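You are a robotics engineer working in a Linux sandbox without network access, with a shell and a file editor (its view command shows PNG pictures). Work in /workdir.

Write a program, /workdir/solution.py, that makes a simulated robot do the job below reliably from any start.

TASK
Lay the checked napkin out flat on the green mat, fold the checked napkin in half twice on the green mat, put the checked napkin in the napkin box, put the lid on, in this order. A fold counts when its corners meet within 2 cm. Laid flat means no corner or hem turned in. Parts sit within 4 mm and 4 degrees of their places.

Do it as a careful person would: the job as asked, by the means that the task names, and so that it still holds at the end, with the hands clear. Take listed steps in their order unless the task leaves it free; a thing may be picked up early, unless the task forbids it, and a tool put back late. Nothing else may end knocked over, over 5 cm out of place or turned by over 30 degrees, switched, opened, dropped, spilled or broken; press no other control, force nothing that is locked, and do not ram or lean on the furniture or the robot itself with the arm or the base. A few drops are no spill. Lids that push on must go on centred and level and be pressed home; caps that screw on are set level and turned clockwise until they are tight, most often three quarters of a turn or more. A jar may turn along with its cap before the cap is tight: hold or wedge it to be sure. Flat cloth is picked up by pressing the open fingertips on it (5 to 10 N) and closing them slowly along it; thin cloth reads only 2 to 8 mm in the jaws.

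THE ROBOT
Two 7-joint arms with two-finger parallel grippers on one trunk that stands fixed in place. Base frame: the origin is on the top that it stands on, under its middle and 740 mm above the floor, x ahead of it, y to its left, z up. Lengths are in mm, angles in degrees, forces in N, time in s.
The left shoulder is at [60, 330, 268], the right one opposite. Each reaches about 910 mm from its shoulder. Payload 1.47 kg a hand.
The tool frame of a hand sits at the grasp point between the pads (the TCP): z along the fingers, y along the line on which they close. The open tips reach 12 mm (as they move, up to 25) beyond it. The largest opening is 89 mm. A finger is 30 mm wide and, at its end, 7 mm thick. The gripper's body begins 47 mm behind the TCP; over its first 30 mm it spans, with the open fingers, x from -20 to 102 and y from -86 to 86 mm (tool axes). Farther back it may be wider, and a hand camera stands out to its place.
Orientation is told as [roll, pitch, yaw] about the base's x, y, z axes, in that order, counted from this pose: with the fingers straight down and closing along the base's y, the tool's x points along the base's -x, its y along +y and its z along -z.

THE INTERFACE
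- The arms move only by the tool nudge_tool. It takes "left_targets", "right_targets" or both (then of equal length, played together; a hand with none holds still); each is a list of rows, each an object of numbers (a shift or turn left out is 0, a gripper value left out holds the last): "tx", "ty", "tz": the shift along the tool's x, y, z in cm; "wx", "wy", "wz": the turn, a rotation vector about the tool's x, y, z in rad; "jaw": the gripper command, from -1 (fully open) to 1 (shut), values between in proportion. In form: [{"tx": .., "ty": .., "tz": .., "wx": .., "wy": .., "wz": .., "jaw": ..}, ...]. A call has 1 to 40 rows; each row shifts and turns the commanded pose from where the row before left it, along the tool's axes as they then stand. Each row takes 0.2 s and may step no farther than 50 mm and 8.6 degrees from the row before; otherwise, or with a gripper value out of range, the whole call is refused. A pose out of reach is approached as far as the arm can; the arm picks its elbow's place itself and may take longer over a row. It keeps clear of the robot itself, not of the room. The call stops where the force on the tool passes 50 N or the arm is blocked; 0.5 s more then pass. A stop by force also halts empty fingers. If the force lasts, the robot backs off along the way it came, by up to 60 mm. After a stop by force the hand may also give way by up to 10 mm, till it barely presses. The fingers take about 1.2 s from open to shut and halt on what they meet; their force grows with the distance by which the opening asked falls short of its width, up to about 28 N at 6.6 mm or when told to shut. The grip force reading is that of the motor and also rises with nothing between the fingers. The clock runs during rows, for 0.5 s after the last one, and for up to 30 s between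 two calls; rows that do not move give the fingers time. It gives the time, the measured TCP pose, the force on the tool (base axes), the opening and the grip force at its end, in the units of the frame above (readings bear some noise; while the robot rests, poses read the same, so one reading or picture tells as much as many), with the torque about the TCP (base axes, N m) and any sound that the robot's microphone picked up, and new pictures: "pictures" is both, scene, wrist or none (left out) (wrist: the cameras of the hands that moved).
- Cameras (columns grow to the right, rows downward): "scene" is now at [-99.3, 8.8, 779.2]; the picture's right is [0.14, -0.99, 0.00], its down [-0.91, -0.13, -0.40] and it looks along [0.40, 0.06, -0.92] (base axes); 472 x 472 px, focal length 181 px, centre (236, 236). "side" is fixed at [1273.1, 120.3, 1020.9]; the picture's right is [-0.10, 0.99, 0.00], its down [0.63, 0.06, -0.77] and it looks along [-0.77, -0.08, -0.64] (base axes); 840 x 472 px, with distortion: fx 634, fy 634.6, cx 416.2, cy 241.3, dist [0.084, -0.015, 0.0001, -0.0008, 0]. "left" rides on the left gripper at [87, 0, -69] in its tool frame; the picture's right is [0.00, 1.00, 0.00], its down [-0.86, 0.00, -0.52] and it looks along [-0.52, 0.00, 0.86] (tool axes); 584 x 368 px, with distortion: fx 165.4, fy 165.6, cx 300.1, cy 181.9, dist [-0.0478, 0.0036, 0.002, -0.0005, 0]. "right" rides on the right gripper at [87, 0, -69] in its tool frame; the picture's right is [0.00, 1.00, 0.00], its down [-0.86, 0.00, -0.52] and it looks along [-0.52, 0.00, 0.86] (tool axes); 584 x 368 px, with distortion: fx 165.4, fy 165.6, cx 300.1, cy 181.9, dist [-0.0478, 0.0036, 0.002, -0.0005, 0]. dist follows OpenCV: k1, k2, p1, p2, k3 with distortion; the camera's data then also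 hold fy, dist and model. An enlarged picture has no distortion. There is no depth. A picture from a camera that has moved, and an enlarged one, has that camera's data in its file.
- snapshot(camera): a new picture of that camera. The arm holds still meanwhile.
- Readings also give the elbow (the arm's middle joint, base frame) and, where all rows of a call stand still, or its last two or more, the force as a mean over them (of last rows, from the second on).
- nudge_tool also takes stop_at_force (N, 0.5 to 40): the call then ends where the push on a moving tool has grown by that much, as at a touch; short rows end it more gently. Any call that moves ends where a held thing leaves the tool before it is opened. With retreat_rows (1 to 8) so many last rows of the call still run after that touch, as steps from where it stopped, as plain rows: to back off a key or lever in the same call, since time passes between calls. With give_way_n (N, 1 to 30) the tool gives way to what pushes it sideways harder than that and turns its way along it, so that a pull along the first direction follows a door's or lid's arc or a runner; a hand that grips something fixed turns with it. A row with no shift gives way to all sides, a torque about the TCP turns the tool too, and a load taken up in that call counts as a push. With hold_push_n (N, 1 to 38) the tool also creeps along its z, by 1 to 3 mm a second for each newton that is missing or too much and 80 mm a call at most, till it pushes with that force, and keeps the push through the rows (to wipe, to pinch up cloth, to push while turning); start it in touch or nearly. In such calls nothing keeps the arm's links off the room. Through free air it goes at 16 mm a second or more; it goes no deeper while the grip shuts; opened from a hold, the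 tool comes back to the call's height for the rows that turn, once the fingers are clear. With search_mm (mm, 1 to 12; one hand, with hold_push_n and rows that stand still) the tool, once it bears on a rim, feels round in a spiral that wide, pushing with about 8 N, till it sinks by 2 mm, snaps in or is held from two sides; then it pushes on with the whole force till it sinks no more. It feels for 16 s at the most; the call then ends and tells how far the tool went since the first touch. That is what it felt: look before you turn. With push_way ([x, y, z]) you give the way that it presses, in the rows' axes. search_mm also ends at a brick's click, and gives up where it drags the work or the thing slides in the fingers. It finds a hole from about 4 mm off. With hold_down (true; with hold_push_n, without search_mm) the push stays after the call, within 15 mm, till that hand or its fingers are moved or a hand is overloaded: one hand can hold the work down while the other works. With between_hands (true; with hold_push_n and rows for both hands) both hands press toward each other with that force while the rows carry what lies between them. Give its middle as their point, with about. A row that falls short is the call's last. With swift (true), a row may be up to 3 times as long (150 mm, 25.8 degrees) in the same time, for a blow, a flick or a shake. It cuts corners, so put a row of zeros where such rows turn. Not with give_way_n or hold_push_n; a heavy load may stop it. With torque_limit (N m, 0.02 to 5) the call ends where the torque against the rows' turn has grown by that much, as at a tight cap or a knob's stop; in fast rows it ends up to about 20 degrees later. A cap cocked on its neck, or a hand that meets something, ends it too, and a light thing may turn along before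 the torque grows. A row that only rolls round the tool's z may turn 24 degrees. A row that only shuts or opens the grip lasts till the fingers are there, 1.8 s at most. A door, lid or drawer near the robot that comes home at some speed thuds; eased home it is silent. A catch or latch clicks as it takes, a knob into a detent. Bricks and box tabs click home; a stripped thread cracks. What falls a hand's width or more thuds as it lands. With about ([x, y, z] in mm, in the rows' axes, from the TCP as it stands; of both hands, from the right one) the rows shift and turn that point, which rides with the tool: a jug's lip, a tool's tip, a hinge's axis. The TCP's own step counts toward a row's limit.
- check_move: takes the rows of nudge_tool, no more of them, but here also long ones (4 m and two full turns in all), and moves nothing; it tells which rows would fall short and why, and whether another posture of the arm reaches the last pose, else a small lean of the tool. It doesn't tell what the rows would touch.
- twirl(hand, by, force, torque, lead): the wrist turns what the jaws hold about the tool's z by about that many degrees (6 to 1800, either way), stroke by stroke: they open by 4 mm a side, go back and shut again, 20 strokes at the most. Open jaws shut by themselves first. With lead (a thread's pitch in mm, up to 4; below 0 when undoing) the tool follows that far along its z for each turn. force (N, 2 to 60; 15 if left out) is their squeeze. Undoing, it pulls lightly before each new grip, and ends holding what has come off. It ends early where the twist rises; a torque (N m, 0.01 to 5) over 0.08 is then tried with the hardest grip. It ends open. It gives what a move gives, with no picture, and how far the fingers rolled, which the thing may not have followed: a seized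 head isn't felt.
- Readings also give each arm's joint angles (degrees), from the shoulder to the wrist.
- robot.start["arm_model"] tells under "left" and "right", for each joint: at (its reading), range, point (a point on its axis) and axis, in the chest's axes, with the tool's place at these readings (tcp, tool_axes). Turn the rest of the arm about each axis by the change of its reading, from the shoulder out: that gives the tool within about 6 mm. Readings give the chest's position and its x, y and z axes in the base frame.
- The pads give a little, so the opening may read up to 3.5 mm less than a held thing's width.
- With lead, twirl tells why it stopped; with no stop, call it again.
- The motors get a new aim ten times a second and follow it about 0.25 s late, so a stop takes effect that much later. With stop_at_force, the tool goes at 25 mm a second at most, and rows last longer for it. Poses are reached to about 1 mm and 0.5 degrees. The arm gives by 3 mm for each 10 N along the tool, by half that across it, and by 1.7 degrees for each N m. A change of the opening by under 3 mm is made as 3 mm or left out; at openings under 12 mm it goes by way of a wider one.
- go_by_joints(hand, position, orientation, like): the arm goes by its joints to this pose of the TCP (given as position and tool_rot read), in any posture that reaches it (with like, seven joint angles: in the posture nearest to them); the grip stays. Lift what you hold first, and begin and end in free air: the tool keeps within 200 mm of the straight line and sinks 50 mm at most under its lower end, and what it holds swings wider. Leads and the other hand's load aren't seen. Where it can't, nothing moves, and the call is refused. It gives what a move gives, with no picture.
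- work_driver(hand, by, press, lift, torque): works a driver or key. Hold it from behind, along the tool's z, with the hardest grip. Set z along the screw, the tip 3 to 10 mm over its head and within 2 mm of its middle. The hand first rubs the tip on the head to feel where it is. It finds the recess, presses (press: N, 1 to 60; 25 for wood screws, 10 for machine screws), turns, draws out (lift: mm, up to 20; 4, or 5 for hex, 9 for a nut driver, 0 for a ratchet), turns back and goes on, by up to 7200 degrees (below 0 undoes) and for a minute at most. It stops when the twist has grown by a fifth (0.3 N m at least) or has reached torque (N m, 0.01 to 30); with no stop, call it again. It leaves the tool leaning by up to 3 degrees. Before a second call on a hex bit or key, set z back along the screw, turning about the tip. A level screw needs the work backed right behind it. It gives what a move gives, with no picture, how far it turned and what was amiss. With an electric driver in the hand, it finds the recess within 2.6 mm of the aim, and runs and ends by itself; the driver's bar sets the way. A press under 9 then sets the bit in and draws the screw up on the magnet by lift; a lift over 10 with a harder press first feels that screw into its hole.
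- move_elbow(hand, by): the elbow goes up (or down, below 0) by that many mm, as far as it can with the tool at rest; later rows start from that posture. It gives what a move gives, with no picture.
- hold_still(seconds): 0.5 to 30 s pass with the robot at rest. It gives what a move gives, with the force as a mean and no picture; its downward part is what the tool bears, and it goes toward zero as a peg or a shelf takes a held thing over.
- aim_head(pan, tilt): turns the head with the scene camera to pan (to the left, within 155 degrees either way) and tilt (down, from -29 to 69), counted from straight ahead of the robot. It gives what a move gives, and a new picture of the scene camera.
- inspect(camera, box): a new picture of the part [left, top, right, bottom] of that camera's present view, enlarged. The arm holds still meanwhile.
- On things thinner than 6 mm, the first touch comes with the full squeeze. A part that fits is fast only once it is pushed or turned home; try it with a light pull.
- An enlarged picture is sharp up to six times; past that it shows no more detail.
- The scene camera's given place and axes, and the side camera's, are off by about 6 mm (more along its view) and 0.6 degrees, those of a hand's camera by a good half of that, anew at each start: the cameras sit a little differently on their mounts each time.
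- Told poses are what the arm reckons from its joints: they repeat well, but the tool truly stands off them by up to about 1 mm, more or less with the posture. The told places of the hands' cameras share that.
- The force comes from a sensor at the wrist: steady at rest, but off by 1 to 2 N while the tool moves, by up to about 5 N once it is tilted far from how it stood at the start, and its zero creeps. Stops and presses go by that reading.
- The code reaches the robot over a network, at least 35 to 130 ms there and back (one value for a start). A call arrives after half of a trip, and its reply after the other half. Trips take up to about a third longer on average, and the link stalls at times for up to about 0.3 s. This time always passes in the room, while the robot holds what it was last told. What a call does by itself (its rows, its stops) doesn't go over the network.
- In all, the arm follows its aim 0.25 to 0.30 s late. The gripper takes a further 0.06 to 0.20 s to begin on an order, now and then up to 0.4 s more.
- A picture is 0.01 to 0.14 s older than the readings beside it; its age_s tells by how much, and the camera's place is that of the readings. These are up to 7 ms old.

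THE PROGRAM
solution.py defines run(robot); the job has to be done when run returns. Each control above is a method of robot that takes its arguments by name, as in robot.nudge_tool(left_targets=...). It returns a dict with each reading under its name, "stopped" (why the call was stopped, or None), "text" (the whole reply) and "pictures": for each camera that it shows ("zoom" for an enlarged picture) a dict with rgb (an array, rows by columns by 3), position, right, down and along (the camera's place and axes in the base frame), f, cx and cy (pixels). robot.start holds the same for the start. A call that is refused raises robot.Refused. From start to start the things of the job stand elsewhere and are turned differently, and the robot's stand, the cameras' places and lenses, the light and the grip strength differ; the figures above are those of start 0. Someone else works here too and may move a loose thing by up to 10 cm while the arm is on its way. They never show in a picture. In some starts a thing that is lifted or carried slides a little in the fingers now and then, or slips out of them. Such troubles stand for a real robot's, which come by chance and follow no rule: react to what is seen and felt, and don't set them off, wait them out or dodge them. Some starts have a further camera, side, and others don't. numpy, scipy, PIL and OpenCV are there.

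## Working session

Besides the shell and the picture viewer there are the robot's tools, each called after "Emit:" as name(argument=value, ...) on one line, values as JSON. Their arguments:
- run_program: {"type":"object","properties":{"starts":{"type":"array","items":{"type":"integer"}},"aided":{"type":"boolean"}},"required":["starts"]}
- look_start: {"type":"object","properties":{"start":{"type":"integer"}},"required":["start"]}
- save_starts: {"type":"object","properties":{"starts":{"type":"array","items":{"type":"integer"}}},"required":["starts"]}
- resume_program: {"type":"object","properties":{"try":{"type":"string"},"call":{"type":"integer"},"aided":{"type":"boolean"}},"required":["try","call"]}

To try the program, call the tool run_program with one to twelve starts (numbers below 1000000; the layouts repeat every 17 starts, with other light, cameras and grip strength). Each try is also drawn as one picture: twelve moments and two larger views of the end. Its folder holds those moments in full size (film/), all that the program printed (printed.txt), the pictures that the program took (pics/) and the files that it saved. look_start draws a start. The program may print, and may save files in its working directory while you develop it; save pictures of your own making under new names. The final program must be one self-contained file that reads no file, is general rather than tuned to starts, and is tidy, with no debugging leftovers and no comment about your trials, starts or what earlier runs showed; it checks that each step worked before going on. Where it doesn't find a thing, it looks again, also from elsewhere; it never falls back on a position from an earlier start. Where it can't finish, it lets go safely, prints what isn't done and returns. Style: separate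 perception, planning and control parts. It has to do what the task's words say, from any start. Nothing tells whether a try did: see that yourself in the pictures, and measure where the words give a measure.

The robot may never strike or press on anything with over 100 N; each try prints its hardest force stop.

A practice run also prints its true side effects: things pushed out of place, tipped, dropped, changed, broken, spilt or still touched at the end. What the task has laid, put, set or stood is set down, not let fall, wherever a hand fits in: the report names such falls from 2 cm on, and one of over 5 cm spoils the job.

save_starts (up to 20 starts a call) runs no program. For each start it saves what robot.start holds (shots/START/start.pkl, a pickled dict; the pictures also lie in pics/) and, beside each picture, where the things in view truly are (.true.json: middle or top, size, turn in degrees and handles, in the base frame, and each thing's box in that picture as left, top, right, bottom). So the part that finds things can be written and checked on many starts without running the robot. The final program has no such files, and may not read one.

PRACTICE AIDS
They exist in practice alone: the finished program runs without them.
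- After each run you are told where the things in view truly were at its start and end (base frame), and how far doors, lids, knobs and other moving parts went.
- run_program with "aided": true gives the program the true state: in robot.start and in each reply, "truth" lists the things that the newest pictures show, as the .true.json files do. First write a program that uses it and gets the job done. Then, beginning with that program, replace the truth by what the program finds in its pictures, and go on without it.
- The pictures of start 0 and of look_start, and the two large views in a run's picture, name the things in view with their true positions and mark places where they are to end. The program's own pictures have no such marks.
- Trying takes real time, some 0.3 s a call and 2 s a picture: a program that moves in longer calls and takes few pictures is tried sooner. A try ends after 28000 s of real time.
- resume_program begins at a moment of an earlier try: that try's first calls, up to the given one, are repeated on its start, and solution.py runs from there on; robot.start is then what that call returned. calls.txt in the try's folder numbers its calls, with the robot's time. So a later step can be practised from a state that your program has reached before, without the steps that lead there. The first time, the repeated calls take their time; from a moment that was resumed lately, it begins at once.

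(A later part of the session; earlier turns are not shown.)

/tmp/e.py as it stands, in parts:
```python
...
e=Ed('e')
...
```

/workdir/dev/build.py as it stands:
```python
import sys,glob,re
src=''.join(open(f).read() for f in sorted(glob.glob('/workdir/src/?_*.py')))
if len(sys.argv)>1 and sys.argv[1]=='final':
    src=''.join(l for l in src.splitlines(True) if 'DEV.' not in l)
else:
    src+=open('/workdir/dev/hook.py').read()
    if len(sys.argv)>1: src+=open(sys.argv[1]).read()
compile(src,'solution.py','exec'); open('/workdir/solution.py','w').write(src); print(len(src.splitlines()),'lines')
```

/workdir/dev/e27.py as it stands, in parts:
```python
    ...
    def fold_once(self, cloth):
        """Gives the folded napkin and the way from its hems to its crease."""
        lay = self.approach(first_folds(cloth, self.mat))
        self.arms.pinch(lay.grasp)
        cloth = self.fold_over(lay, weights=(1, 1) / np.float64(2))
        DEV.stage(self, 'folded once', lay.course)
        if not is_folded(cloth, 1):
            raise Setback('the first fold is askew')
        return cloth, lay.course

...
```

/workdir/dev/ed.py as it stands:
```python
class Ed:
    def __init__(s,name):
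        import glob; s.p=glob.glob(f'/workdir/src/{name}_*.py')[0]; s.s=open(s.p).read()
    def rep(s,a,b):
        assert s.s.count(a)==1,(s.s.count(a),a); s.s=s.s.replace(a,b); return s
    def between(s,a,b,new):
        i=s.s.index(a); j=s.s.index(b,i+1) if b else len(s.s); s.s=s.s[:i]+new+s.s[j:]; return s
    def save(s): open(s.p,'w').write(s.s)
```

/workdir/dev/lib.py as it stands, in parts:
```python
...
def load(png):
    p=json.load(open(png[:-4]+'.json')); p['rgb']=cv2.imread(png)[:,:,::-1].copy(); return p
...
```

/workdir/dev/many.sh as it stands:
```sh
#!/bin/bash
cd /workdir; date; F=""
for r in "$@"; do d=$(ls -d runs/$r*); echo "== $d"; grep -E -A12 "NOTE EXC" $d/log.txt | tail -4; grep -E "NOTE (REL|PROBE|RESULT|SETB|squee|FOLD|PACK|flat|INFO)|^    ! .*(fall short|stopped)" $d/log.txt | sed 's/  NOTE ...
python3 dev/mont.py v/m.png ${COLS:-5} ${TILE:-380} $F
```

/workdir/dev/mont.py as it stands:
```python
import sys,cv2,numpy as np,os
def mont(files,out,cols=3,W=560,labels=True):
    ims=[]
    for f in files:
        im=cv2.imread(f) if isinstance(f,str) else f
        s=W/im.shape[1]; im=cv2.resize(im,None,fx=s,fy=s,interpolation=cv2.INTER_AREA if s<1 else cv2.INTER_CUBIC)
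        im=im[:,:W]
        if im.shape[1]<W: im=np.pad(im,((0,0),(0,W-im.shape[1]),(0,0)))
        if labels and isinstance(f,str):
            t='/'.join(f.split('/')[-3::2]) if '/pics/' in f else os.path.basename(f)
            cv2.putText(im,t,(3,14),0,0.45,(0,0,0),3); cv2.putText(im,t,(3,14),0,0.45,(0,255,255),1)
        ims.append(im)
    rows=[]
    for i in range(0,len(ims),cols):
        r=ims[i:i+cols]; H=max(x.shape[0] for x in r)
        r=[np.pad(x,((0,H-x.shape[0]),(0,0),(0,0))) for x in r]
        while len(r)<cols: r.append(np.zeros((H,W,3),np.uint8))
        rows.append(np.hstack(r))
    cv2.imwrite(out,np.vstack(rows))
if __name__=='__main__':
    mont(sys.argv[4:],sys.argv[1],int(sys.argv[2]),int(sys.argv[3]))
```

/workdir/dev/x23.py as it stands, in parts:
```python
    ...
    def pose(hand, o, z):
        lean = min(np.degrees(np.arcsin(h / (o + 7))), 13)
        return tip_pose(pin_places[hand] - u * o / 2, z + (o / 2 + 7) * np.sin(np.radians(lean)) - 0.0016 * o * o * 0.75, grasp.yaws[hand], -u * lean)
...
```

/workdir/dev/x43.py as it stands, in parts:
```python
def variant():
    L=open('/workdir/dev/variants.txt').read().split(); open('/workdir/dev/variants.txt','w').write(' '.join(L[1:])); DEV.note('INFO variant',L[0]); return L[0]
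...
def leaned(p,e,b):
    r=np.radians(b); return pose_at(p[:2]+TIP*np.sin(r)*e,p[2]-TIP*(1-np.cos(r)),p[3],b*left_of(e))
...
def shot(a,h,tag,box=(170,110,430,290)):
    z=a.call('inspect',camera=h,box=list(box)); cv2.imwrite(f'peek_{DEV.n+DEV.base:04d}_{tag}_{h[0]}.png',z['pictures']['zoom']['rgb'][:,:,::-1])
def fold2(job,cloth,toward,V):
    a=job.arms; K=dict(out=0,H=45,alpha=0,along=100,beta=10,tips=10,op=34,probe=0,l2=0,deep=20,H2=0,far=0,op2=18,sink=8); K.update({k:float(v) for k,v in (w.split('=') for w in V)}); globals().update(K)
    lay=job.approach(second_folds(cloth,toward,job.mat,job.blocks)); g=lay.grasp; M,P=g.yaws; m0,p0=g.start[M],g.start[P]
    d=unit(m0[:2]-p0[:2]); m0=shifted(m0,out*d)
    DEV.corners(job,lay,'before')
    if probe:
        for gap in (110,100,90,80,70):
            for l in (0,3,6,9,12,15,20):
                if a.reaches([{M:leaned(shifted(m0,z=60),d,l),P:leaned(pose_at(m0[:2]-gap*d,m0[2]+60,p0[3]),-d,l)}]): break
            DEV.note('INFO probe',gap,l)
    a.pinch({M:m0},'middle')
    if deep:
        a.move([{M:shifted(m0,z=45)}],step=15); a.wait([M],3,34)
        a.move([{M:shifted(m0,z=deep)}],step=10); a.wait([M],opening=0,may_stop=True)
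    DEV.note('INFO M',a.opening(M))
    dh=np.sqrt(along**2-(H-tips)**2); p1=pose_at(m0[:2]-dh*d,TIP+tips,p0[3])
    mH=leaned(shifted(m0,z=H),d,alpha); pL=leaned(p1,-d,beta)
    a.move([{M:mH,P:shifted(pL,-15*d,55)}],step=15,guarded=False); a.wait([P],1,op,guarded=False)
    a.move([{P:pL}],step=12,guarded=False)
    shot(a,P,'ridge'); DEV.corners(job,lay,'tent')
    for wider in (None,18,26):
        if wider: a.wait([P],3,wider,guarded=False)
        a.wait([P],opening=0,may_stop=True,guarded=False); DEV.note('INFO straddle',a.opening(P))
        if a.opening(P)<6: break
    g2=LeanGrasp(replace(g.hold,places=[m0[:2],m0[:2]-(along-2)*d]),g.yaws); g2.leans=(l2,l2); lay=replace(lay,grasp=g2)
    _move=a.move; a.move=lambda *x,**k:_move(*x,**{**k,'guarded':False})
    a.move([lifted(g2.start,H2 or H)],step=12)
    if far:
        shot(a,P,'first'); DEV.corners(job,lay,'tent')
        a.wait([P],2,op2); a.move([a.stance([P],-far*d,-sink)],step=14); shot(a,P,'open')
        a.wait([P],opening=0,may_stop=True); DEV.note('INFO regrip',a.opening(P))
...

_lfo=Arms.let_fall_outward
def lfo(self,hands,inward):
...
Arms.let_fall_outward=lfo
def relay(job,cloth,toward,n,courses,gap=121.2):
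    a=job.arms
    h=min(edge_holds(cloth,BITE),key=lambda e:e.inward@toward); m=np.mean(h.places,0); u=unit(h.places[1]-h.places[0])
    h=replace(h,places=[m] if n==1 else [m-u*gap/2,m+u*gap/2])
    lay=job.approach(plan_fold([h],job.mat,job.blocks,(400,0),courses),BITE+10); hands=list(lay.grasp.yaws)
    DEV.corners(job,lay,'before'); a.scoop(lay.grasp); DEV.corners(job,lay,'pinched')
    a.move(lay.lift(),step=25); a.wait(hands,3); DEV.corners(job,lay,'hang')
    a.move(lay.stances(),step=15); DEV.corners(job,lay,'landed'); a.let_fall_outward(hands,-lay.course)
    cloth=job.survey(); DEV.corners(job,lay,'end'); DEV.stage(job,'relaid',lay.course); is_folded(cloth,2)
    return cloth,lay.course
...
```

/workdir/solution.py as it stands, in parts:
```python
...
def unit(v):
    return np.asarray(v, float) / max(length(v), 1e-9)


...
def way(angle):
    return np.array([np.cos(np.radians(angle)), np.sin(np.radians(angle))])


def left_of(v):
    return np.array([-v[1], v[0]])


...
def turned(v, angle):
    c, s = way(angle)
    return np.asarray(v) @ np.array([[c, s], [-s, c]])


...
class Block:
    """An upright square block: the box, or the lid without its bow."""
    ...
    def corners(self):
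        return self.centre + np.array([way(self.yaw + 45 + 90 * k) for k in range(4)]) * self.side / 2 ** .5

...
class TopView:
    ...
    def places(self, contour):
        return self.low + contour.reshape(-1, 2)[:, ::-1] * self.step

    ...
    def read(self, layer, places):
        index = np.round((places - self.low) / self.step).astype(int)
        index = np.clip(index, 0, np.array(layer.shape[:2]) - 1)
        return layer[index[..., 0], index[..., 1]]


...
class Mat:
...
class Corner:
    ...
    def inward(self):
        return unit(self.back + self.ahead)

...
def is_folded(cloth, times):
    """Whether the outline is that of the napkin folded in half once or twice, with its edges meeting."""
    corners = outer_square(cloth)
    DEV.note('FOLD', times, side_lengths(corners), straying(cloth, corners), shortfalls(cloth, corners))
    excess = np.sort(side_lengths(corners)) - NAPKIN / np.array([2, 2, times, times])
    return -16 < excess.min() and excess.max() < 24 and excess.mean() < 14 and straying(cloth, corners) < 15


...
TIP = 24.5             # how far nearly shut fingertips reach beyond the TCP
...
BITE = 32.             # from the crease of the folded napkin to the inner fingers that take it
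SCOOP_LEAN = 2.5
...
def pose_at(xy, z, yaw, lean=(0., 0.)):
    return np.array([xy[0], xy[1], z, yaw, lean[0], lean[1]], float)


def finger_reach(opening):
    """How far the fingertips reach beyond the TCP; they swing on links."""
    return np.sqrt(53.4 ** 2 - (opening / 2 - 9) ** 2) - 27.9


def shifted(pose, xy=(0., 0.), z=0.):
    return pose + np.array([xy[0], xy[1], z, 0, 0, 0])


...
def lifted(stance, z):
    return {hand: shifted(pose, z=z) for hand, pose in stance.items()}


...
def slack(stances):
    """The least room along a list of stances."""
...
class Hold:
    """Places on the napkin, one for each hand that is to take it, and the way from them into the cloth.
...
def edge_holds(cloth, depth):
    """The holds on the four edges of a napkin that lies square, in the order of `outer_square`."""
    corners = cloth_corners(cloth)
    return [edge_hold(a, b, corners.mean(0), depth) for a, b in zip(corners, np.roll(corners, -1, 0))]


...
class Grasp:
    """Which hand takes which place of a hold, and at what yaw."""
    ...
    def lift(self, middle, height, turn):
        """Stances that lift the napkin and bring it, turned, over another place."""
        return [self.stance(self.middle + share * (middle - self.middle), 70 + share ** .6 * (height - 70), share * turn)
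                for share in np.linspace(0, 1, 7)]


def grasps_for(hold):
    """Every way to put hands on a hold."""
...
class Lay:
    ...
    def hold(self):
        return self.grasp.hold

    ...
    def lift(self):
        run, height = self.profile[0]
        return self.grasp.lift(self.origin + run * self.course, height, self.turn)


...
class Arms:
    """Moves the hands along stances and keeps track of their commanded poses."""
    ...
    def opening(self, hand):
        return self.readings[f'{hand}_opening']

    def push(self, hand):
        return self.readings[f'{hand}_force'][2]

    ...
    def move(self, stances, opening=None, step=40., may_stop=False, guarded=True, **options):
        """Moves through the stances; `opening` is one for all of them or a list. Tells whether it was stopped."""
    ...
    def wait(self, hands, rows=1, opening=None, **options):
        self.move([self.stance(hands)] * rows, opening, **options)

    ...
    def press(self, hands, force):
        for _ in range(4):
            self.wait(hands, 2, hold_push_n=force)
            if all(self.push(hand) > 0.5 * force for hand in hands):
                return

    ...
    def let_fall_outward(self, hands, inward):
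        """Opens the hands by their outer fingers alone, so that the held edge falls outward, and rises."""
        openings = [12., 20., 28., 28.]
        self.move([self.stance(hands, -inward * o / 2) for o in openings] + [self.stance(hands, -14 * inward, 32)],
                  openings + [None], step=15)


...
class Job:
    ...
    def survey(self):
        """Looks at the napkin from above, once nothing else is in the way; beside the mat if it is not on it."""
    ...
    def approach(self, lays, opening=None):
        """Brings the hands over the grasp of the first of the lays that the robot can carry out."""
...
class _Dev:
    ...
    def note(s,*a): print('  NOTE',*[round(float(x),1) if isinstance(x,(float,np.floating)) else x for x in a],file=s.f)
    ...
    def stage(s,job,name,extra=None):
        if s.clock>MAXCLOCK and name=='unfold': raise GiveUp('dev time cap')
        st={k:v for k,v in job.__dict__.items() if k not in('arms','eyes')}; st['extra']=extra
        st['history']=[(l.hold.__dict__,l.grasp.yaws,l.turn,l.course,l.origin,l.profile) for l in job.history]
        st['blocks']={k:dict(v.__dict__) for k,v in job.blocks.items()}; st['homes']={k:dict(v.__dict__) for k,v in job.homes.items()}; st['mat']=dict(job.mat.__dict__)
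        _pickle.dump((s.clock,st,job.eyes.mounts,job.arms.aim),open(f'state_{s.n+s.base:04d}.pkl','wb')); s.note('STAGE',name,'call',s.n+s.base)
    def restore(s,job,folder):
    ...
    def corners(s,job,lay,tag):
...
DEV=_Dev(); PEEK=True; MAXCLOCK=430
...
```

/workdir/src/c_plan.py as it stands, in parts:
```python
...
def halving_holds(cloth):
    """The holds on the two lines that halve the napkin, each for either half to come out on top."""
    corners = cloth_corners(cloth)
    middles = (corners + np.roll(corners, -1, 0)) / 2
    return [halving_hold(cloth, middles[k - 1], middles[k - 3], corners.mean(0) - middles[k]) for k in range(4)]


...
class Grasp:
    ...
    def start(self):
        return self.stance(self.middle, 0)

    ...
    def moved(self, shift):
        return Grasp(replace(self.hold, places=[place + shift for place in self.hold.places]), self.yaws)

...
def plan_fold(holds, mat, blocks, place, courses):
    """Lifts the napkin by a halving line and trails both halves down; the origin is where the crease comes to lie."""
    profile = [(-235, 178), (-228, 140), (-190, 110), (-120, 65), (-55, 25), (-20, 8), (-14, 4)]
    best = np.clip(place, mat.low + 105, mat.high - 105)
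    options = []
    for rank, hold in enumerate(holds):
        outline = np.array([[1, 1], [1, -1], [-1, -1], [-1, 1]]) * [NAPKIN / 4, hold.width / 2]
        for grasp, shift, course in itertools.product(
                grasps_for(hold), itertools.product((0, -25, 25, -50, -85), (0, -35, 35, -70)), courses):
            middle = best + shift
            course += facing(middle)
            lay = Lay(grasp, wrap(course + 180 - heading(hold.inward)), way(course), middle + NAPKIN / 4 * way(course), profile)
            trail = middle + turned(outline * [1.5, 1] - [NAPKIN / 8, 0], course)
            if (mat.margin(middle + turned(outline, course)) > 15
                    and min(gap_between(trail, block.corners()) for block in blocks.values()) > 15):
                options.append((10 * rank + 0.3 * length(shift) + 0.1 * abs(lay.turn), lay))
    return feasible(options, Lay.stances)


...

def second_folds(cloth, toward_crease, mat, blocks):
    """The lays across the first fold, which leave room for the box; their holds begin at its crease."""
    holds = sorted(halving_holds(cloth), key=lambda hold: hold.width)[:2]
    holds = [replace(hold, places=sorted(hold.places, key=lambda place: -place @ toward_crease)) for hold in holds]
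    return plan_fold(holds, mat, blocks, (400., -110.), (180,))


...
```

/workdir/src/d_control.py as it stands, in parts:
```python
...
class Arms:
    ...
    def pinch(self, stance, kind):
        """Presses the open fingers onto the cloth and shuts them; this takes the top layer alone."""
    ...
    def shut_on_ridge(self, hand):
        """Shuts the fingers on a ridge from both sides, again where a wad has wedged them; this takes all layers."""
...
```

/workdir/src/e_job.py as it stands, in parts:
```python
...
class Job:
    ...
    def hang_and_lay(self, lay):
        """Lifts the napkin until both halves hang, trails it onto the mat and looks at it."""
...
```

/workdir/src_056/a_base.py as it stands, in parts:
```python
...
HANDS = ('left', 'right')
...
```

View /workdir/v/m.png

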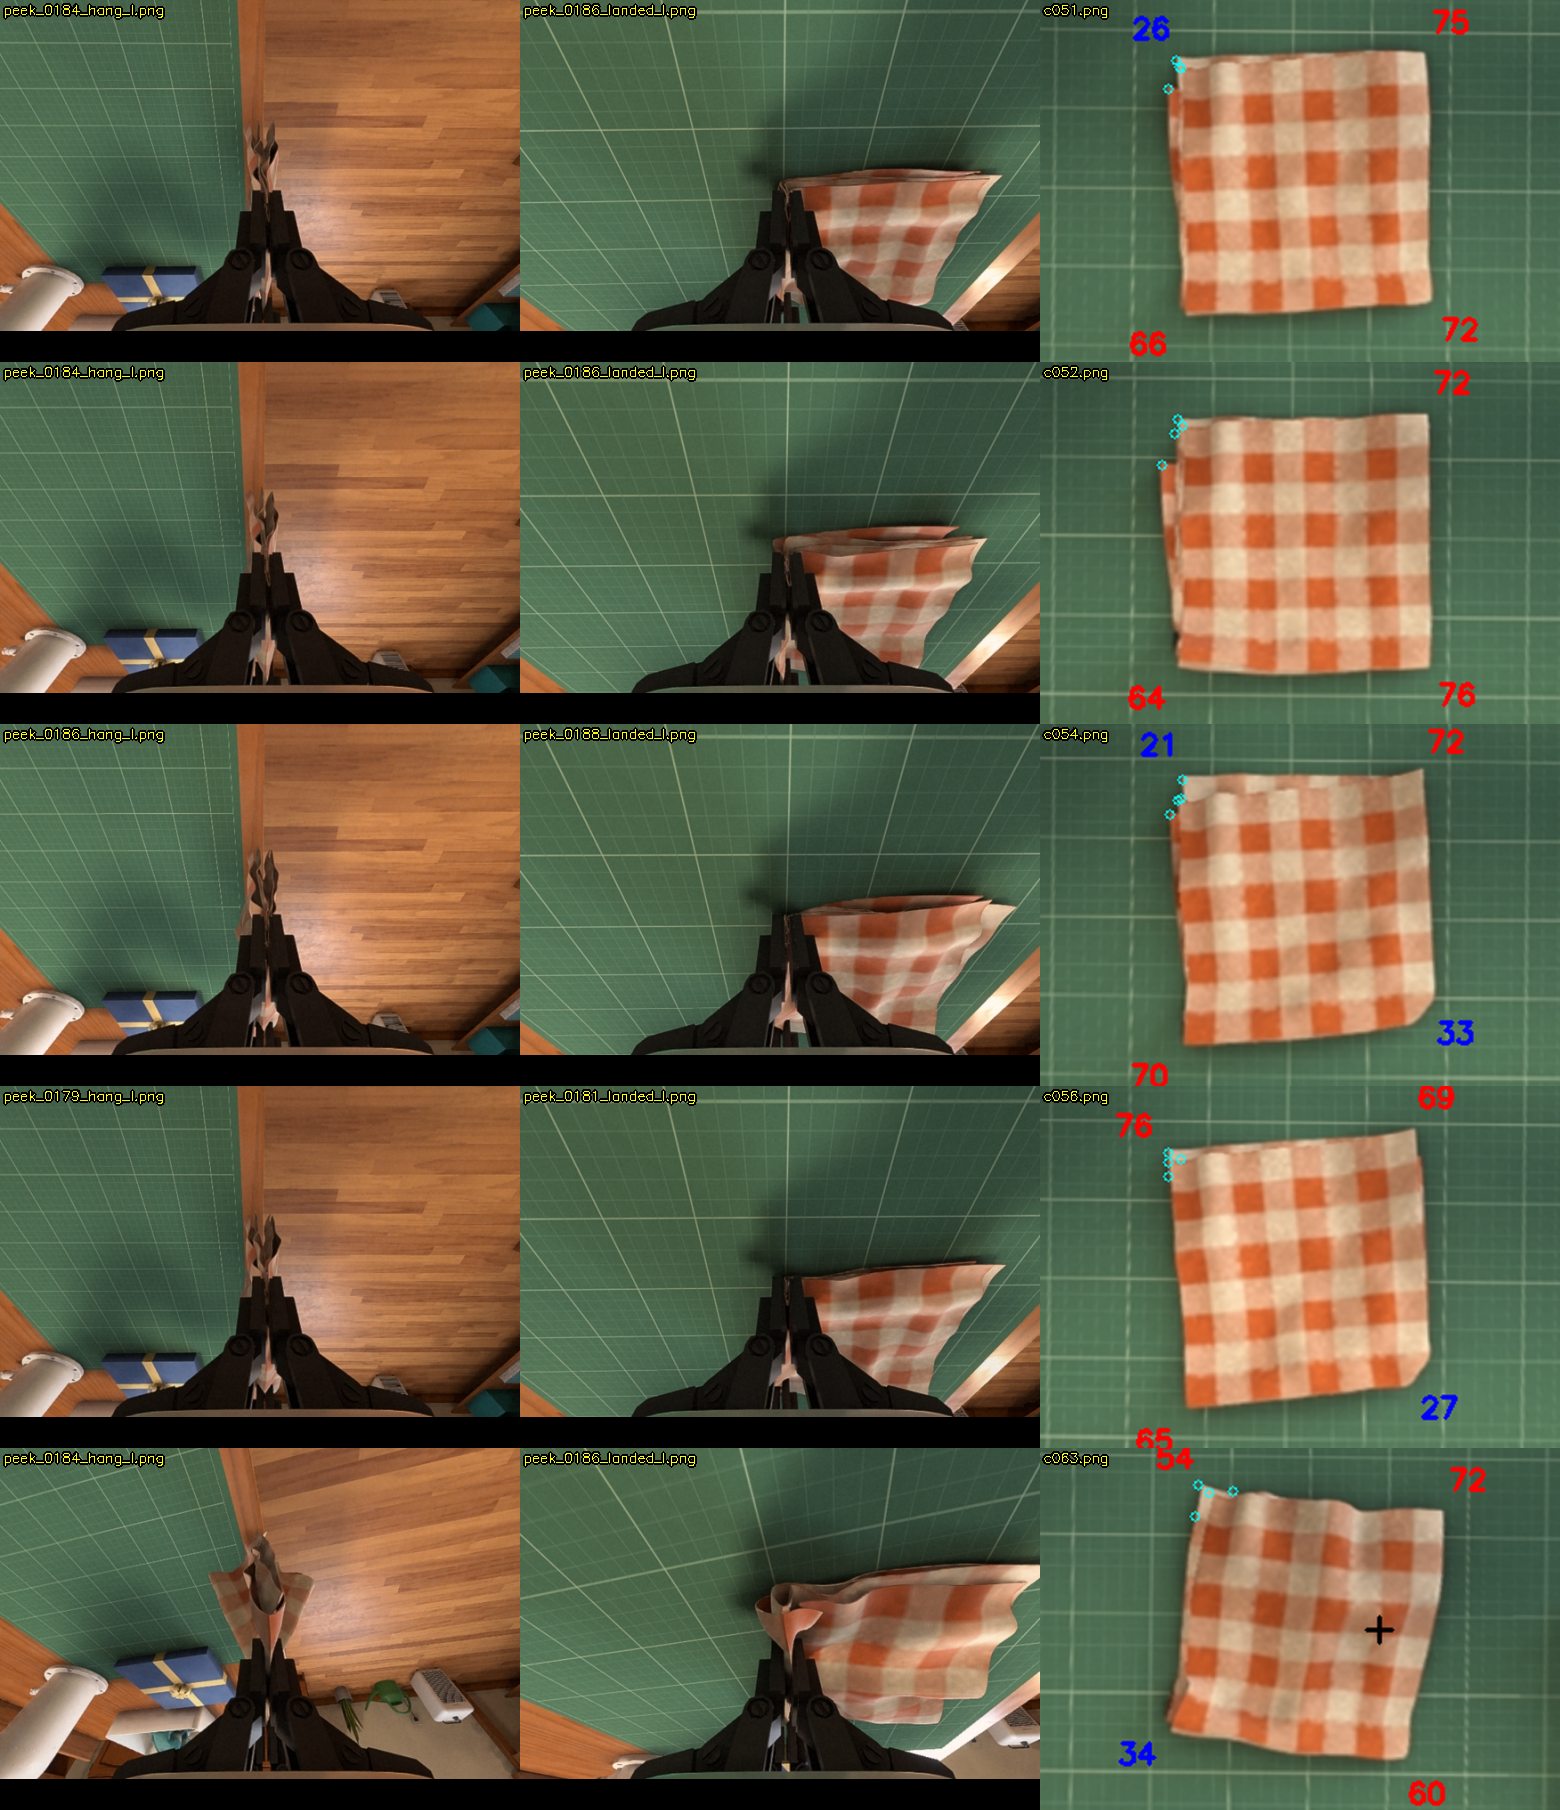

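```bash
cd /workdir; python3 - <<'E'
s=open('dev/x43.py').read()
s=s[:s.index('def relay')]+'''
_stance=Grasp.stance
def stance(self,middle,height,turn=0.,gap=None):
    S=_stance(self,middle,height,turn,gap); sp=getattr(self.hold,'splay',0)
    if not sp: return S
    d=turned(unit(self.hold.places[0]-self.hold.places[1]),turn)
    return {h:leaned(shifted(p,z=15*np.sin(np.radians(sp))),s*d,sp) for (h,p),s in zip(S.items(),(1,-1))}
def pinning(self, opening):
    lean = left_of(-SCOOP_LEAN * self.hold.inward)
    height = finger_reach(opening) - TIP - opening / 2 * np.radians(SCOOP_LEAN)
    stance = self.stance(self.middle - self.hold.inward * opening / 2, height)
    return {hand: pose_at(pose, pose[2], pose[3], pose[4:]+lean) for hand, pose in stance.items()}
Grasp.stance=stance; Grasp.pinning=pinning
def scoop(self, grasp):
    hands=list(grasp.yaws)
    openings = [float(opening) for opening in np.repeat(np.arange(grasp.hold.depth + 10, 11, -5), 2)] + [0.] * 5
    stances = [grasp.pinning(max(opening, 4)) for opening in openings]
    self.move([lifted(stances[0], 40), lifted(stances[0], 6)], openings[0], step=25)
    self.press(grasp.yaws, 5)
    sink = {hand: self.aim[hand][2] - pose[2] for hand, pose in stances[0].items()}
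    self.move([{hand: shifted(pose, z=sink[hand]) for hand, pose in stance.items()} for stance in stances], openings)
    last=0
    for drag in (7,13,19,None):
        self.wait(hands,3); DEV.note('INFO scoop',[self.opening(h) for h in hands],[self.push(h) for h in hands])
        hands=[h for h in hands if self.opening(h)>5.5]
        if not hands or drag is None: break
        for h in hands: shot(self,h,'jam',(220,130,380,250))
        steps=[(20.,last)]*3+[(20.,drag)]*2+[(14.,drag)]*2+[(0.,drag)]*4; last=drag
        self.move([{h:shifted(grasp.pinning(max(o,4))[h],d*grasp.hold.inward,sink[h]) for h in hands} for o,d in steps],[o for o,_ in steps])
    self.move([self.stance(grasp.yaws, z=16)], may_stop=True)
    DEV.note('INFO scooped', [self.opening(hand) for hand in grasp.yaws])
Arms.scoop=scoop
PROFILE=[(-262,178),(-255,146),(-190,118),(-120,68),(-55,25),(-20,8),(-14,4)]
_pf=plan_fold
def plan_fold(*a):
    for lay in _pf(*a): yield replace(lay,profile=PROFILE)
def relay(job,cloth,toward,gap=124.,place=(400,0)):
    a=job.arms
    h=min(edge_holds(cloth,BITE),key=lambda e:e.inward@toward); m=np.mean(h.places,0); u=unit(h.places[1]-h.places[0])
    h=replace(h,places=[m-u*gap/2,m+u*gap/2]); behind=abs(u[0])>0.7; h.splay=5*behind
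    lay=job.approach(plan_fold([h],job.mat,job.blocks,place,(90,-90) if behind else (180,0)),BITE+10); hands=list(lay.grasp.yaws)
    DEV.corners(job,lay,'before'); a.scoop(lay.grasp); DEV.corners(job,lay,'pinched')
    a.move(lay.lift(),step=25); a.wait(hands,3); DEV.corners(job,lay,'hang')
    a.move(lay.stances(),step=15); DEV.corners(job,lay,'landed'); a.let_fall_outward(hands,-lay.course)
    cloth=job.survey(); DEV.corners(job,lay,'end'); DEV.stage(job,'relaid',lay.course); is_folded(cloth,2)
    return cloth,lay
def experiment(robot):
    V=variant().split(','); job=Job(robot); DEV.restore(job,V[0]); job.clutter=[]
    cloth=job.survey()
    cloth,c2,m=fold2(job,cloth,job.extra,V[2:])
    for k in V[1]:
        cloth,lay=relay(job,cloth,m if k=='m' else c2); m,c2=turned(m,lay.turn),turned(c2,lay.turn)
'''
open('dev/x44.py','w').write(s)
E
python3 dev/build.py dev/x44.py; cat > /tmp/t.py <<'E'
import importlib.util,numpy as np,pickle,glob,os
os.chdir('/tmp'); sp=importlib.util.spec_from_file_location('s','/workdir/solution.py'); S=importlib.util.module_from_spec(sp); import sys; sys.modules['s']=S; sp.loader.exec_module(S)
d=pickle.load(open(sorted(glob.glob('/workdir/runs/063_start8/state_*'))[0],'rb'))[1]
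mat=S.Mat(**d['mat']); blocks={k:S.Block(**v) for k,v in d['blocks'].items()}; print(mat,blocks)
for cy in (-110,-60,0,60):
  for ang in (-11,0,11):
    u=S.way(ang); m=np.array([400.,cy-45]); h=S.Hold('hem',[m-62*u,m+62*u],S.left_of(u),32,158); h.splay=5
    G=list(S.grasps_for(h)); L=list(S.plan_fold([h],mat,blocks,(400,0),(90,-90)))
    print(cy,ang,[(g.yaws,round(S.slack([g.start]))) for g in G],[(round(l.turn),l.origin.round(),round(S.slack(l.stances()))) for l in L])
E
python3 /tmp/t.py 2>&1 | sed 's/np.float64//g' | cut -c1-330
```

```text
2031 lines
Mat(low=array([  90., -348.]), high=array([537., 246.])) {'box': Block(centre=array([312.3, 382.1]), yaw=(0.737138453734925), side=(200.0842571630944), top=40.0, foot=0.0), 'lid': Block(centre=array([ 312., -385.]), yaw=(90.11450274042781), side=(211.3355307100546), top=24.0, foot=0.0)}
-110 -11 [({'left': -371.0, 'right': -191.0}, 21), ({'right': -11.0, 'left': -191.0}, 14)] [(11, array([400., -77.]), 0), (7, array([ 395., -112.]), 0), (15, array([405., -42.]), -8), (7, array([ 370., -112.]), 2), (15, array([380., -42.]), 1), (7, array([ 345., -112.]), 5), (15, array([355., -42.]), 4), (4, array([ 390., -146.]
-110 0 [({'right': 0.0, 'left': -180.0}, 4)] []
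-110 11 [] []
-60 -11 [({'left': -371.0, 'right': -191.0}, 18), ({'right': -11.0, 'left': -191.00000000000003}, 12)] [(11, array([400., -77.]), 0), (7, array([ 395., -112.]), 0), (15, array([405., -42.]), -8), (7, array([ 370., -112.]), 2), (15, array([380., -42.]), 1), (7, array([ 345., -112.]), 5), (15, array([355., -42.]), 4), (4, array([ 
-60 0 [({'right': 0.0, 'left': -180.0}, 11)] []
-60 11 [] []
0 -11 [({'left': -371.0, 'right': -191.0}, 14)] [(11, array([400., -77.]), 0), (7, array([ 395., -112.]), 0), (15, array([405., -42.]), -8), (7, array([ 370., -112.]), 2), (15, array([380., -42.]), 1), (7, array([ 345., -112.]), 5), (15, array([355., -42.]), 4), (4, array([ 390., -146.]), 0), (4, array([ 365., -146.]), 2), (4, a
0 0 [({'left': -360.0, 'right': -180.0}, 20), ({'right': 0.0, 'left': -180.0}, 18)] [(0, array([400., -77.]), 0), (-4, array([ 395., -112.]), 0), (4, array([405., -42.]), -8), (-4, array([ 370., -112.]), 2), (4, array([380., -42.]), 1), (-4, array([ 345., -112.]), 5), (4, array([355., -42.]), 4), (-7, array([ 390., -146.]), 0), 
0 11 [({'right': 11.0, 'left': -168.99999999999997}, 6)] []
60 -11 [({'left': -371.0, 'right': -191.0}, 9)] [(11, array([400., -77.]), 0), (7, array([ 395., -112.]), 0), (15, array([405., -42.]), -8), (7, array([ 370., -112.]), 2), (15, array([380., -42.]), 1), (7, array([ 345., -112.]), 5), (15, array([355., -42.]), 4), (4, array([ 390., -146.]), 0), (4, array([ 365., -146.]), 2), (4, a
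60 0 [({'left': -360.0, 'right': -180.0}, 21), ({'right': 0.0, 'left': -180.00000000000003}, 23)] [(0, array([400., -77.]), 0), (-4, array([ 395., -112.]), 0), (4, array([405., -42.]), -8), (-4, array([ 370., -112.]), 2), (4, array([380., -42.]), 1), (-4, array([ 345., -112.]), 5), (4, array([355., -42.]), 4), (-7, array([ 390.,
60 11 [({'right': 11.0, 'left': -169.00000000000003}, 11)] []
```

```bash
cd /workdir/dev; PYTHONPATH=. python3 - <<'E'
from ed import Ed
Ed('c').rep("profile = [(-235, 178), (-228, 140), (-190, 110), (-120, 65), (-55, 25), (-20, 8), (-14, 4)]","profile = [(-255, 178), (-250, 146), (-188, 118), (-120, 68), (-55, 25), (-20, 8), (-14, 4)]").save()
s=open('x44.py').read()
a=s.index('PROFILE=['); b=s.index('def relay')
s=s[:a]+'''def second_folds(cloth, toward_crease, mat, blocks):
    holds = sorted(halving_holds(cloth), key=lambda hold: hold.width)[:2]
    holds = [replace(hold, places=sorted(hold.places, key=lambda place: -place @ toward_crease)) for hold in holds]
    return plan_fold(holds, mat, blocks, (400., 20.), (180,))
'''+s[b:]
s=s.replace('5*behind','6*behind')
open('x44.py','w').write(s)
E
cd ..; python3 dev/build.py dev/x44.py; sed -i 's/h.splay=5/h.splay=6/; s/(-110,-60,0,60)/(20,)/; s/(-11,0,11)/(-8,0,8)/' /tmp/t.py; python3 /tmp/t.py 2>&1 | sed 's/np.float64//g' | cut -c1-330;  echo "039_start8,mm,along=124,tips=6,op=38,beta=6,l2=0" > dev/variants.txt
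```

```text
2031 lines
Mat(low=array([  90., -348.]), high=array([537., 246.])) {'box': Block(centre=array([312.3, 382.1]), yaw=(0.737138453734925), side=(200.0842571630944), top=40.0, foot=0.0), 'lid': Block(centre=array([ 312., -385.]), yaw=(90.11450274042781), side=(211.3355307100546), top=24.0, foot=0.0)}
20 -8 [({'left': -368.0, 'right': -188.0}, 15), ({'right': -8.0, 'left': -188.0}, 19)] [(8, array([375., -77.]), 3), (4, array([ 370., -112.]), 3), (4, array([ 345., -112.]), 6), (12, array([355., -42.]), 5), (1, array([ 340., -146.]), 5), (4, array([ 310., -112.]), 10), (12, array([320., -42.]), 10), (0, array([ 305., -146.]), 
20 0 [({'left': -360.0, 'right': -180.0}, 24), ({'right': 0.0, 'left': -180.0}, 20)] [(0, array([375., -77.]), 3), (-4, array([ 370., -112.]), 3), (-4, array([ 345., -112.]), 6), (4, array([355., -42.]), 5), (-7, array([ 340., -146.]), 5), (-4, array([ 310., -112.]), 10), (4, array([320., -42.]), 10), (-8, array([ 305., -146.]),
20 8 [({'right': 8.0, 'left': -172.0}, 11)] []
```

Emit:
resume_program(try="039_start8", call=159, aided=true)

```text
start 8: the program ran to its end; ended at 323 s after 32 calls; force stops 0; side effects: none; picture: runs/064_start8/film.png
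truly, at the start (base frame, mm): checked napkin middle [383.0, -50.0, 22.0], its own corners [[463.0, -90.0, 1.0], [407.0, 15.0, 1.0], [423.0, -12.0, 23.0], [300.0, -149.0, 12.0]], 18% lying open; green mat top [315.0, -50.0, 0.0], turned 90.0 degrees; napkin box top [309.0, 169.0, 4.0], turned -151.0 degrees; napkin box middle [309.0, 169.0, 20.0], turned -151.0 degrees; bow lid middle [294.0, -331.0, 22.0], turned 148.0 degrees
truly, at the end (base frame, mm): checked napkin middle [423.0, -24.0, 12.0], its own corners [[455.0, -2.0, 1.0], [474.0, -30.0, 1.0], [551.0, -44.0, 5.0], [487.0, 55.0, 1.0]], 26% lying open; green mat top [315.0, -50.0, 0.0], turned 90.0 degrees; napkin box top [312.0, 380.0, 4.0], turned -180.0 degrees; napkin box middle [312.0, 380.0, 20.0], turned -180.0 degrees; bow lid middle [312.0, -384.0, 22.0], turned -179.0 degrees
EV.wrap(robot))
         ~~~~~~~~~~~~~~~~~~~~~~~~~~~~~~~~~~~~~~~~~~~~~~~~~~~^^^^^^^^^^^^^^^^^
  File "solution.py", line 2031, in experiment
    cloth,lay=relay(job,cloth,m if k=='m' else c2); m,c2=turned(m,lay.turn),turned(c2,lay.turn)
              ~~~~~^^^^^^^^^^^^^^^^^^^^^^^^^^^^^^^
  File "solution.py", line 2020, in relay
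    lay=job.approach(plan_fold([h],job.mat,job.blocks,place,(90,-90) if behind else (180,0)),BITE+10); hands=list(lay.grasp.yaws)
  File "solution.py", line 1643, in approach
    raise Setback('the napkin is out of reach')
<run_path>.Setback: the napkin is out of reach
```

```bash
cd /workdir; dev/many.sh 064; python3 dev/mont.py v/m.png 5 380 $(ls -tr runs/064*/top_* runs/064*/peek_* | grep -E "top_|hang|pinched|jam")
```

```text
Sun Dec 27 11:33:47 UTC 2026
== runs/064_start8
  File "solution.py", line 1643, in approach
    raise Setback('the napkin is out of reach')
<run_path>.Setback: the napkin is out of reach

INFO variant 039_start8,mm,along=124,tips=6,op=38,beta=6,l2=0
before [[-156,73,1],[-155,75,1],[159,79,4],[160,80,3]]
INFO M 1.7
tent [[-147,48,1],[-147,51,1],[147,52,5],[158,53,5]]
INFO straddle 0.0
INFO openings [1.7,0.0]
pinched [[-147,50,1],[-147,53,1],[147,53,5],[158,55,5]]
hang [[208,-29,6],[225,-52,1],[261,25,16],[275,-68,-43]]
landed [[131,-24,1],[149,-52,1],[166,30,1],[227,-69,5]]
end [[131,-24,1],[149,-53,1],[165,32,1],[226,-69,5]]
RESULT [34,65,78,86,105,118] top 40.0
FOLD 2 [179.3 127.6 178.8 183.3] 17.3 [31.   3.5 10.5 18.6]
```

View /workdir/v/m.png

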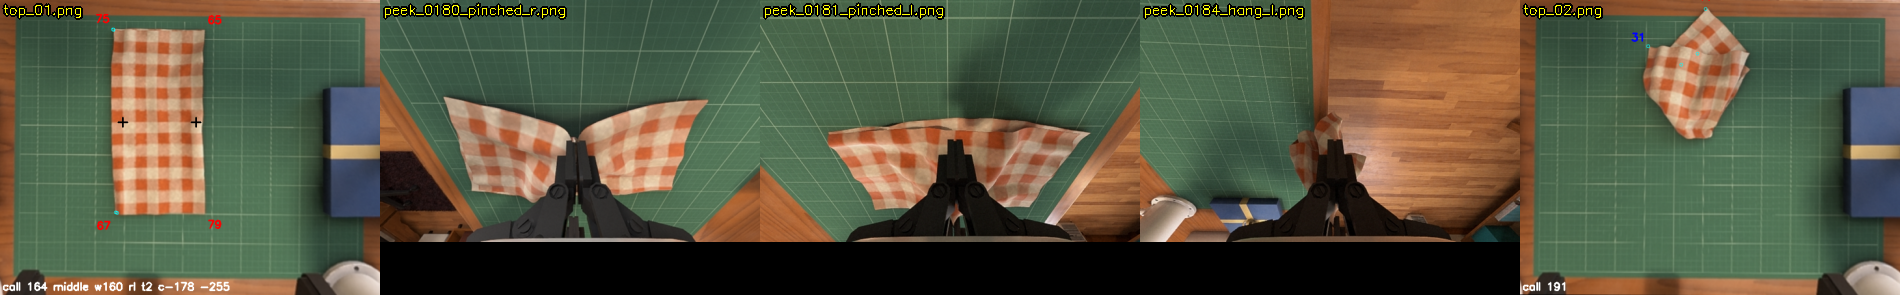

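```bash
cd /workdir; sed -n 262,460p src/b_see.py; python3 dev/mont.py v/m.png 5 380 $(ls runs/058*/top_02.png runs/057*/top_02.png runs/034*/top_02.png runs/040*/top_03.png runs/050*/top_02.png)
```

```text
OUTLINE_STEP = 2.


@dataclass
class Corner:
    """A tip of the cloth's outline; `quality` tells how much it looks like a corner of the napkin."""
    place: np.ndarray
    index: int
    back: np.ndarray
    ahead: np.ndarray
    angle: float
    quality: float

    @property
    def inward(self):
        return unit(self.back + self.ahead)

    @property
    def clear(self):
        return self.quality > 0.4


@dataclass
class Cloth:
    """The napkin from above; its outline runs anticlockwise."""
    top: TopView
    mask: np.ndarray
    outline: np.ndarray
    weave: np.ndarray
    corners: list = field(default_factory=list)

    @property
    def share(self):
        """How much of the flat napkin's area it covers."""
        return float(self.mask.sum() * self.top.step ** 2) / NAPKIN ** 2

    @property
    def centre(self):
        return self.top.xy[self.mask].mean(0)

    def along_outline(self, index, start, stop):
        """The outline from `start` to `stop` mm after the point `index`; before it where negative."""
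        steps = np.arange(start, stop + np.sign(stop - start), np.sign(stop - start) * OUTLINE_STEP)
        return self.outline[(index + np.round(steps / OUTLINE_STEP).astype(int)) % len(self.outline)]

    def covers(self, places):
        return self.top.read(self.mask, np.asarray(places))

    def run_to_edge(self, starts, direction):
        """How far lines from the starts mostly run before they leave the cloth."""
        steps = np.arange(0, 130, 0.5)
        on_cloth = self.covers(starts[:, None] + steps[:, None] * direction) & (steps < steps[-1])
        return float(np.median(steps[on_cloth.argmin(1)]))

    def corner_near(self, place, inward_a, inward_b, leeway=20):
        """Where the two edges meet that leave a corner near a place roughly along the given ways."""
        for depth, nearest in ((leeway + 10, leeway), (25, 10), (25, 8)):
            offsets = np.arange(nearest, nearest + 27, 3)[:, None]
            for along, across in ((inward_a, inward_b), (inward_b, inward_a)):
                place = place + (depth - self.run_to_edge(place + depth * along + offsets * across, -along)) * along
        return place

    def weave_at(self, place, radius=30):
        near = self.weave[np.linalg.norm(self.top.xy - place, axis=-1) < radius]
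        return near.sum() / (np.abs(near).sum() + 1e-6)

    def follows_checks(self, place, along):
        """From 1 where the checks round a place run with a direction to -1 where they run aslant."""
        return float((self.weave_at(place) * np.exp(-4j * np.radians(heading(along)))).real)

    def along_checks(self, place, along):
        """The run of the checks round a place that is nearest to a direction."""
        return turned(along, wrap(np.angle(self.weave_at(place), deg=True) / 4 - heading(along), 90))

    def between_stripes(self, place, across):
        """The nearest place in a direction where one stripe of the checks ends and the next begins."""
        steps, offsets = np.arange(-38, 39), np.arange(-9, 10)
        patch = self.top.read(self.top.rgb, place + steps[:, None, None] * across + offsets[:, None] * left_of(across))
        shade, window = greenness(patch).mean(1), np.hanning(len(steps))
        wave = (window * (shade - np.average(shade, weights=window))) @ np.exp(1j * np.pi * steps / STRIPE)
        return place + wrap((np.angle(wave) / np.pi + 0.5) * STRIPE, STRIPE) * across


def cloth_mask(top, mat):
    """Where the napkin is: told from the mat by its colour, and from the wood by its pale checks."""
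    rgb = cv2.GaussianBlur(top.rgb, (0, 0), 0.8)
    depth = np.minimum((top.xy - mat.low).min(-1), (mat.high - top.xy).min(-1))
    green = is_green(rgb) & (depth > 0)
    if not green.any():
        return np.zeros_like(green)
    limit = 0.3 * np.median(greenness(rgb)[green])
    not_mat = (greenness(rgb) < limit) & (warmth(rgb) > -0.02) & (rgb.sum(-1) > 60)
    mask = not_mat & (depth > 6)
    wood = (depth < -12) & (warmth(rgb) > 0.1)
    if wood.any():
        pale = not_mat & (depth <= 6) & (warmth(rgb) < 0.55 * np.median(warmth(rgb)[wood]))
        pale = tidy(pale, cv2.MORPH_OPEN, 9)
        mask |= tidy(mask | pale, cv2.MORPH_CLOSE, 35) & not_mat & (depth <= 6)
    for shoulder in SHOULDER.values():
        mask &= np.linalg.norm(top.xy - shoulder, axis=-1) > 95
    return tidy(tidy(mask, cv2.MORPH_OPEN, 5), cv2.MORPH_CLOSE, 5)


def find_cloth(view, mat, z=1., window=None):
    top = TopView(view, *(window or (mat.low - 30, mat.high + 30)), z)
    contour = largest_contour(cloth_mask(top, mat))
    if contour is None or cv2.contourArea(contour) < 2500:
        return None
    mask = cv2.drawContours(np.zeros(top.seen.shape, np.uint8), [contour], -1, 1, -1) > 0
    cloth = Cloth(top, mask, even_outline(top.places(contour)), weave_of(top, mask))
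    cloth.corners = find_corners(cloth)
    return cloth


def even_outline(points):
    if np.sum(points[:, 0] * np.roll(points[:, 1], -1) - points[:, 1] * np.roll(points[:, 0], -1)) < 0:
        points = points[::-1]
    points = sum(np.roll(points, k, 0) for k in range(-2, 3)) / 5
    run = np.concatenate([[0], np.cumsum(np.linalg.norm(np.diff(points, axis=0), axis=1))])
    steps = np.arange(0, run[-1], OUTLINE_STEP)
    return np.stack([np.interp(steps, run, points[:, k]) for k in range(2)], 1)


def weave_of(top, mask):
    """The run of the checks at each place: a complex number with four times their heading."""
    shade = cv2.GaussianBlur(np.log(top.rgb[..., 1:].sum(-1) + 20), (0, 0), 1.5)
    slope = cv2.Sobel(shade, cv2.CV_32F, 0, 1) + 1j * cv2.Sobel(shade, cv2.CV_32F, 1, 0)
    inner = tidy(mask, cv2.MORPH_ERODE, 11)
    strength = np.minimum(np.abs(slope), np.percentile(np.abs(slope)[mask], 85)) ** 2
    return inner * strength * np.exp(4j * np.angle(slope))


def find_corners(cloth):
    outline, span = cloth.outline, int(26 / OUTLINE_STEP)
    back, ahead = np.roll(outline, span, 0) - outline, np.roll(outline, -span, 0) - outline
    angles = np.degrees(np.arctan2(back[:, 1], back[:, 0]) - np.arctan2(ahead[:, 1], ahead[:, 0])) % 360
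    sharpest = np.min([np.roll(angles, k) for k in range(-span, span + 1)], 0)
    corners = []
    for index in np.flatnonzero((angles == sharpest) & (angles < 145)):
        (a, way_a, rough_a), (b, way_b, rough_b) = (
            fit_line(cloth.along_outline(index, sign * 6, sign * 42)) for sign in (-1, 1))
        angle = (heading(way_a) - heading(way_b)) % 360
        place = crossing(a, way_a, b, way_b)
        blunt = length(place - outline[index])
        checks = cloth.follows_checks(outline[index] + 32 * unit(way_a + way_b),
                                      turned(unit(way_a + way_b), 45))
        quality = (np.exp(-((angle - 90) / 24) ** 2 - (max(rough_a, rough_b) / 2.5) ** 2 - (blunt / 10) ** 2)
                   * np.clip(0.4 + checks, 0, 1))
        corners.append(Corner(place if blunt < 5 else outline[index], index, way_a, way_b, angle, quality))
    return corners


def outer_square(cloth):
    """The corners, anticlockwise, of the four straight lines that the outline mostly runs along."""
    rough = cv2.boxPoints(cv2.minAreaRect(cloth.outline.astype(np.float32))).astype(float)
    if left_of(rough[1] - rough[0]) @ (rough[2] - rough[1]) < 0:
        rough = rough[::-1]
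    sides = list(zip(rough, np.roll(rough, -1, 0)))
    nearest = np.argmin([distance_to_segment(cloth.outline, a, b) for a, b in sides], 0)
    lines = []
    for k, (a, b) in enumerate(sides):
        points = cloth.outline[nearest == k]
        if len(points) < 10:
            return rough
        line = cv2.fitLine(points.astype(np.float32), cv2.DIST_HUBER, 0, 0.01, 0.01)[:, 0].astype(float)
        lines.append((line[2:], line[:2]))
    return np.array([crossing(*lines[k - 1], *lines[k]) for k in range(4)])


def cloth_corners(cloth):
    """The corners of a napkin that lies square, in the order of `outer_square`."""
    rough = outer_square(cloth)
    return np.array([cloth.corner_near(p, unit(rough[k - 1] - p), unit(rough[k - 3] - p)) for k, p in enumerate(rough)])


def side_lengths(corners):
    return np.linalg.norm(np.roll(corners, -1, 0) - corners, axis=1)


def straying(cloth, corners):
    """How far the outline strays from a quadrangle."""
    to_sides = [distance_to_segment(cloth.outline, a, b) for a, b in zip(corners, np.roll(corners, -1, 0))]
    return float(np.min(to_sides, 0).max())


def shortfalls(cloth, corners):
    """How far short the outline falls of each corner of a quadrangle."""
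    return np.linalg.norm(cloth.outline[:, None] - corners, axis=-1).min(0)


def unevenness(cloth):
    """By how much the outline misses that of the flat napkin; zero or less with no corner or hem turned in."""
    corners = outer_square(cloth)
    skew = abs(length(corners[0] - corners[2]) - length(corners[1] - corners[3]))
    DEV.note('flat?', side_lengths(corners), 'stray', straying(cloth, corners), 'short', shortfalls(cloth, corners), 'skew', skew, 'share', round(cloth.share, 2).__repr__())
    return max(NAPKIN - 7 - side_lengths(corners).min(), straying(cloth, corners) - 8,
               shortfalls(cloth, corners).max() - 10, (skew - 25) / 3)
```

View /workdir/v/m.png

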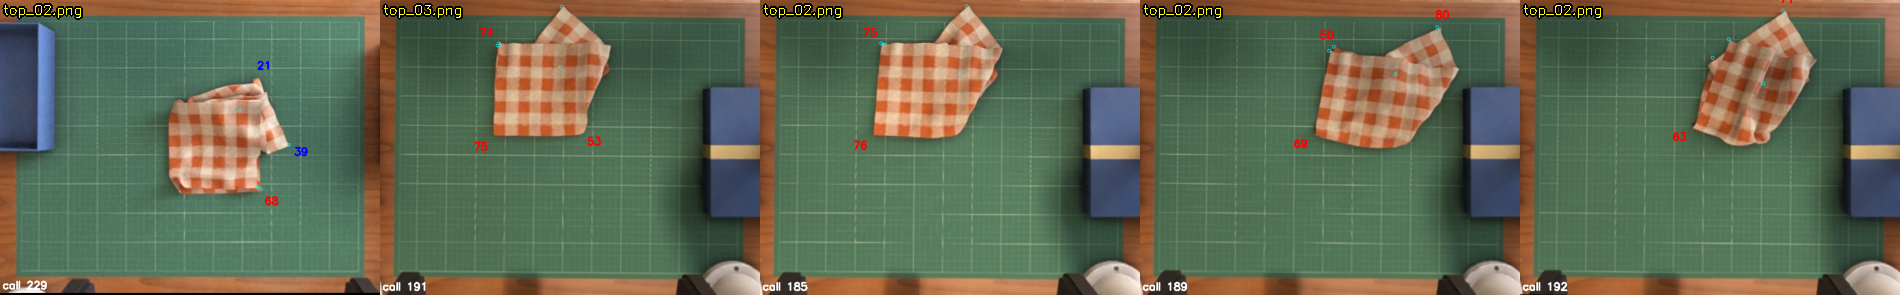

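```bash
cd /workdir; python3 - <<'E'
s=open('dev/x44.py').read()
a=s.index('def fold2'); b=s.index('_lfo=Arms')
s=s[:a]+'''def fold2(job,cloth,toward,V):
    a=job.arms; K=dict(H=38,tips=16,op=40,tow=30,deep=18); K.update({k:float(v) for k,v in (w.split('=') for w in V)}); globals().update(K)
    lay=job.approach(second_folds(cloth,toward,job.mat,job.blocks)); g=lay.grasp; M,P=g.yaws; m0,p0=g.start[M],g.start[P]
    d=unit(m0[:2]-p0[:2])
    DEV.corners(job,lay,'before')
    a.pinch({M:m0},'middle')
    for low in (deep,deep-4,deep-8):
        a.move([{M:shifted(m0,z=45)}],step=15); a.wait([M],3,34)
        a.move([{M:shifted(m0,z=low)}],step=10); a.wait([M],opening=0,may_stop=True); a.wait([M],1)
        DEV.note('INFO M',a.opening(M))
        if 2.05<a.opening(M)<6: break
    a.wait([P],1,op)
    a.move([{M:shifted(m0,z=H),P:shifted(p0,z=tips)}],step=20)
    a.move([a.stance(HANDS,tow*d)],step=8); shot(a,P,'ridge',(200,130,400,270))
    lay=replace(lay,grasp=g.moved(tow*d)); DEV.corners(job,lay,'tent')
    a.shut_on_ridge(P)
    a.move([lifted(lay.grasp.start,50)],step=12)
    DEV.note('INFO openings',[a.opening(h) for h in g.yaws])
    DEV.corners(job,lay,'pinched')
    cloth=job.hang_and_lay(lay)
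    DEV.corners(job,lay,'end'); DEV.stage(job,'folded twice',(lay.course,turned(d,lay.turn))); is_folded(cloth,2)
    return cloth,lay.course,turned(d,lay.turn)
'''+s[b:]
open('dev/x44.py','w').write(s)
E
python3 dev/build.py dev/x44.py; echo "039_start8,mm" > dev/variants.txt
```

```text
2013 lines
```

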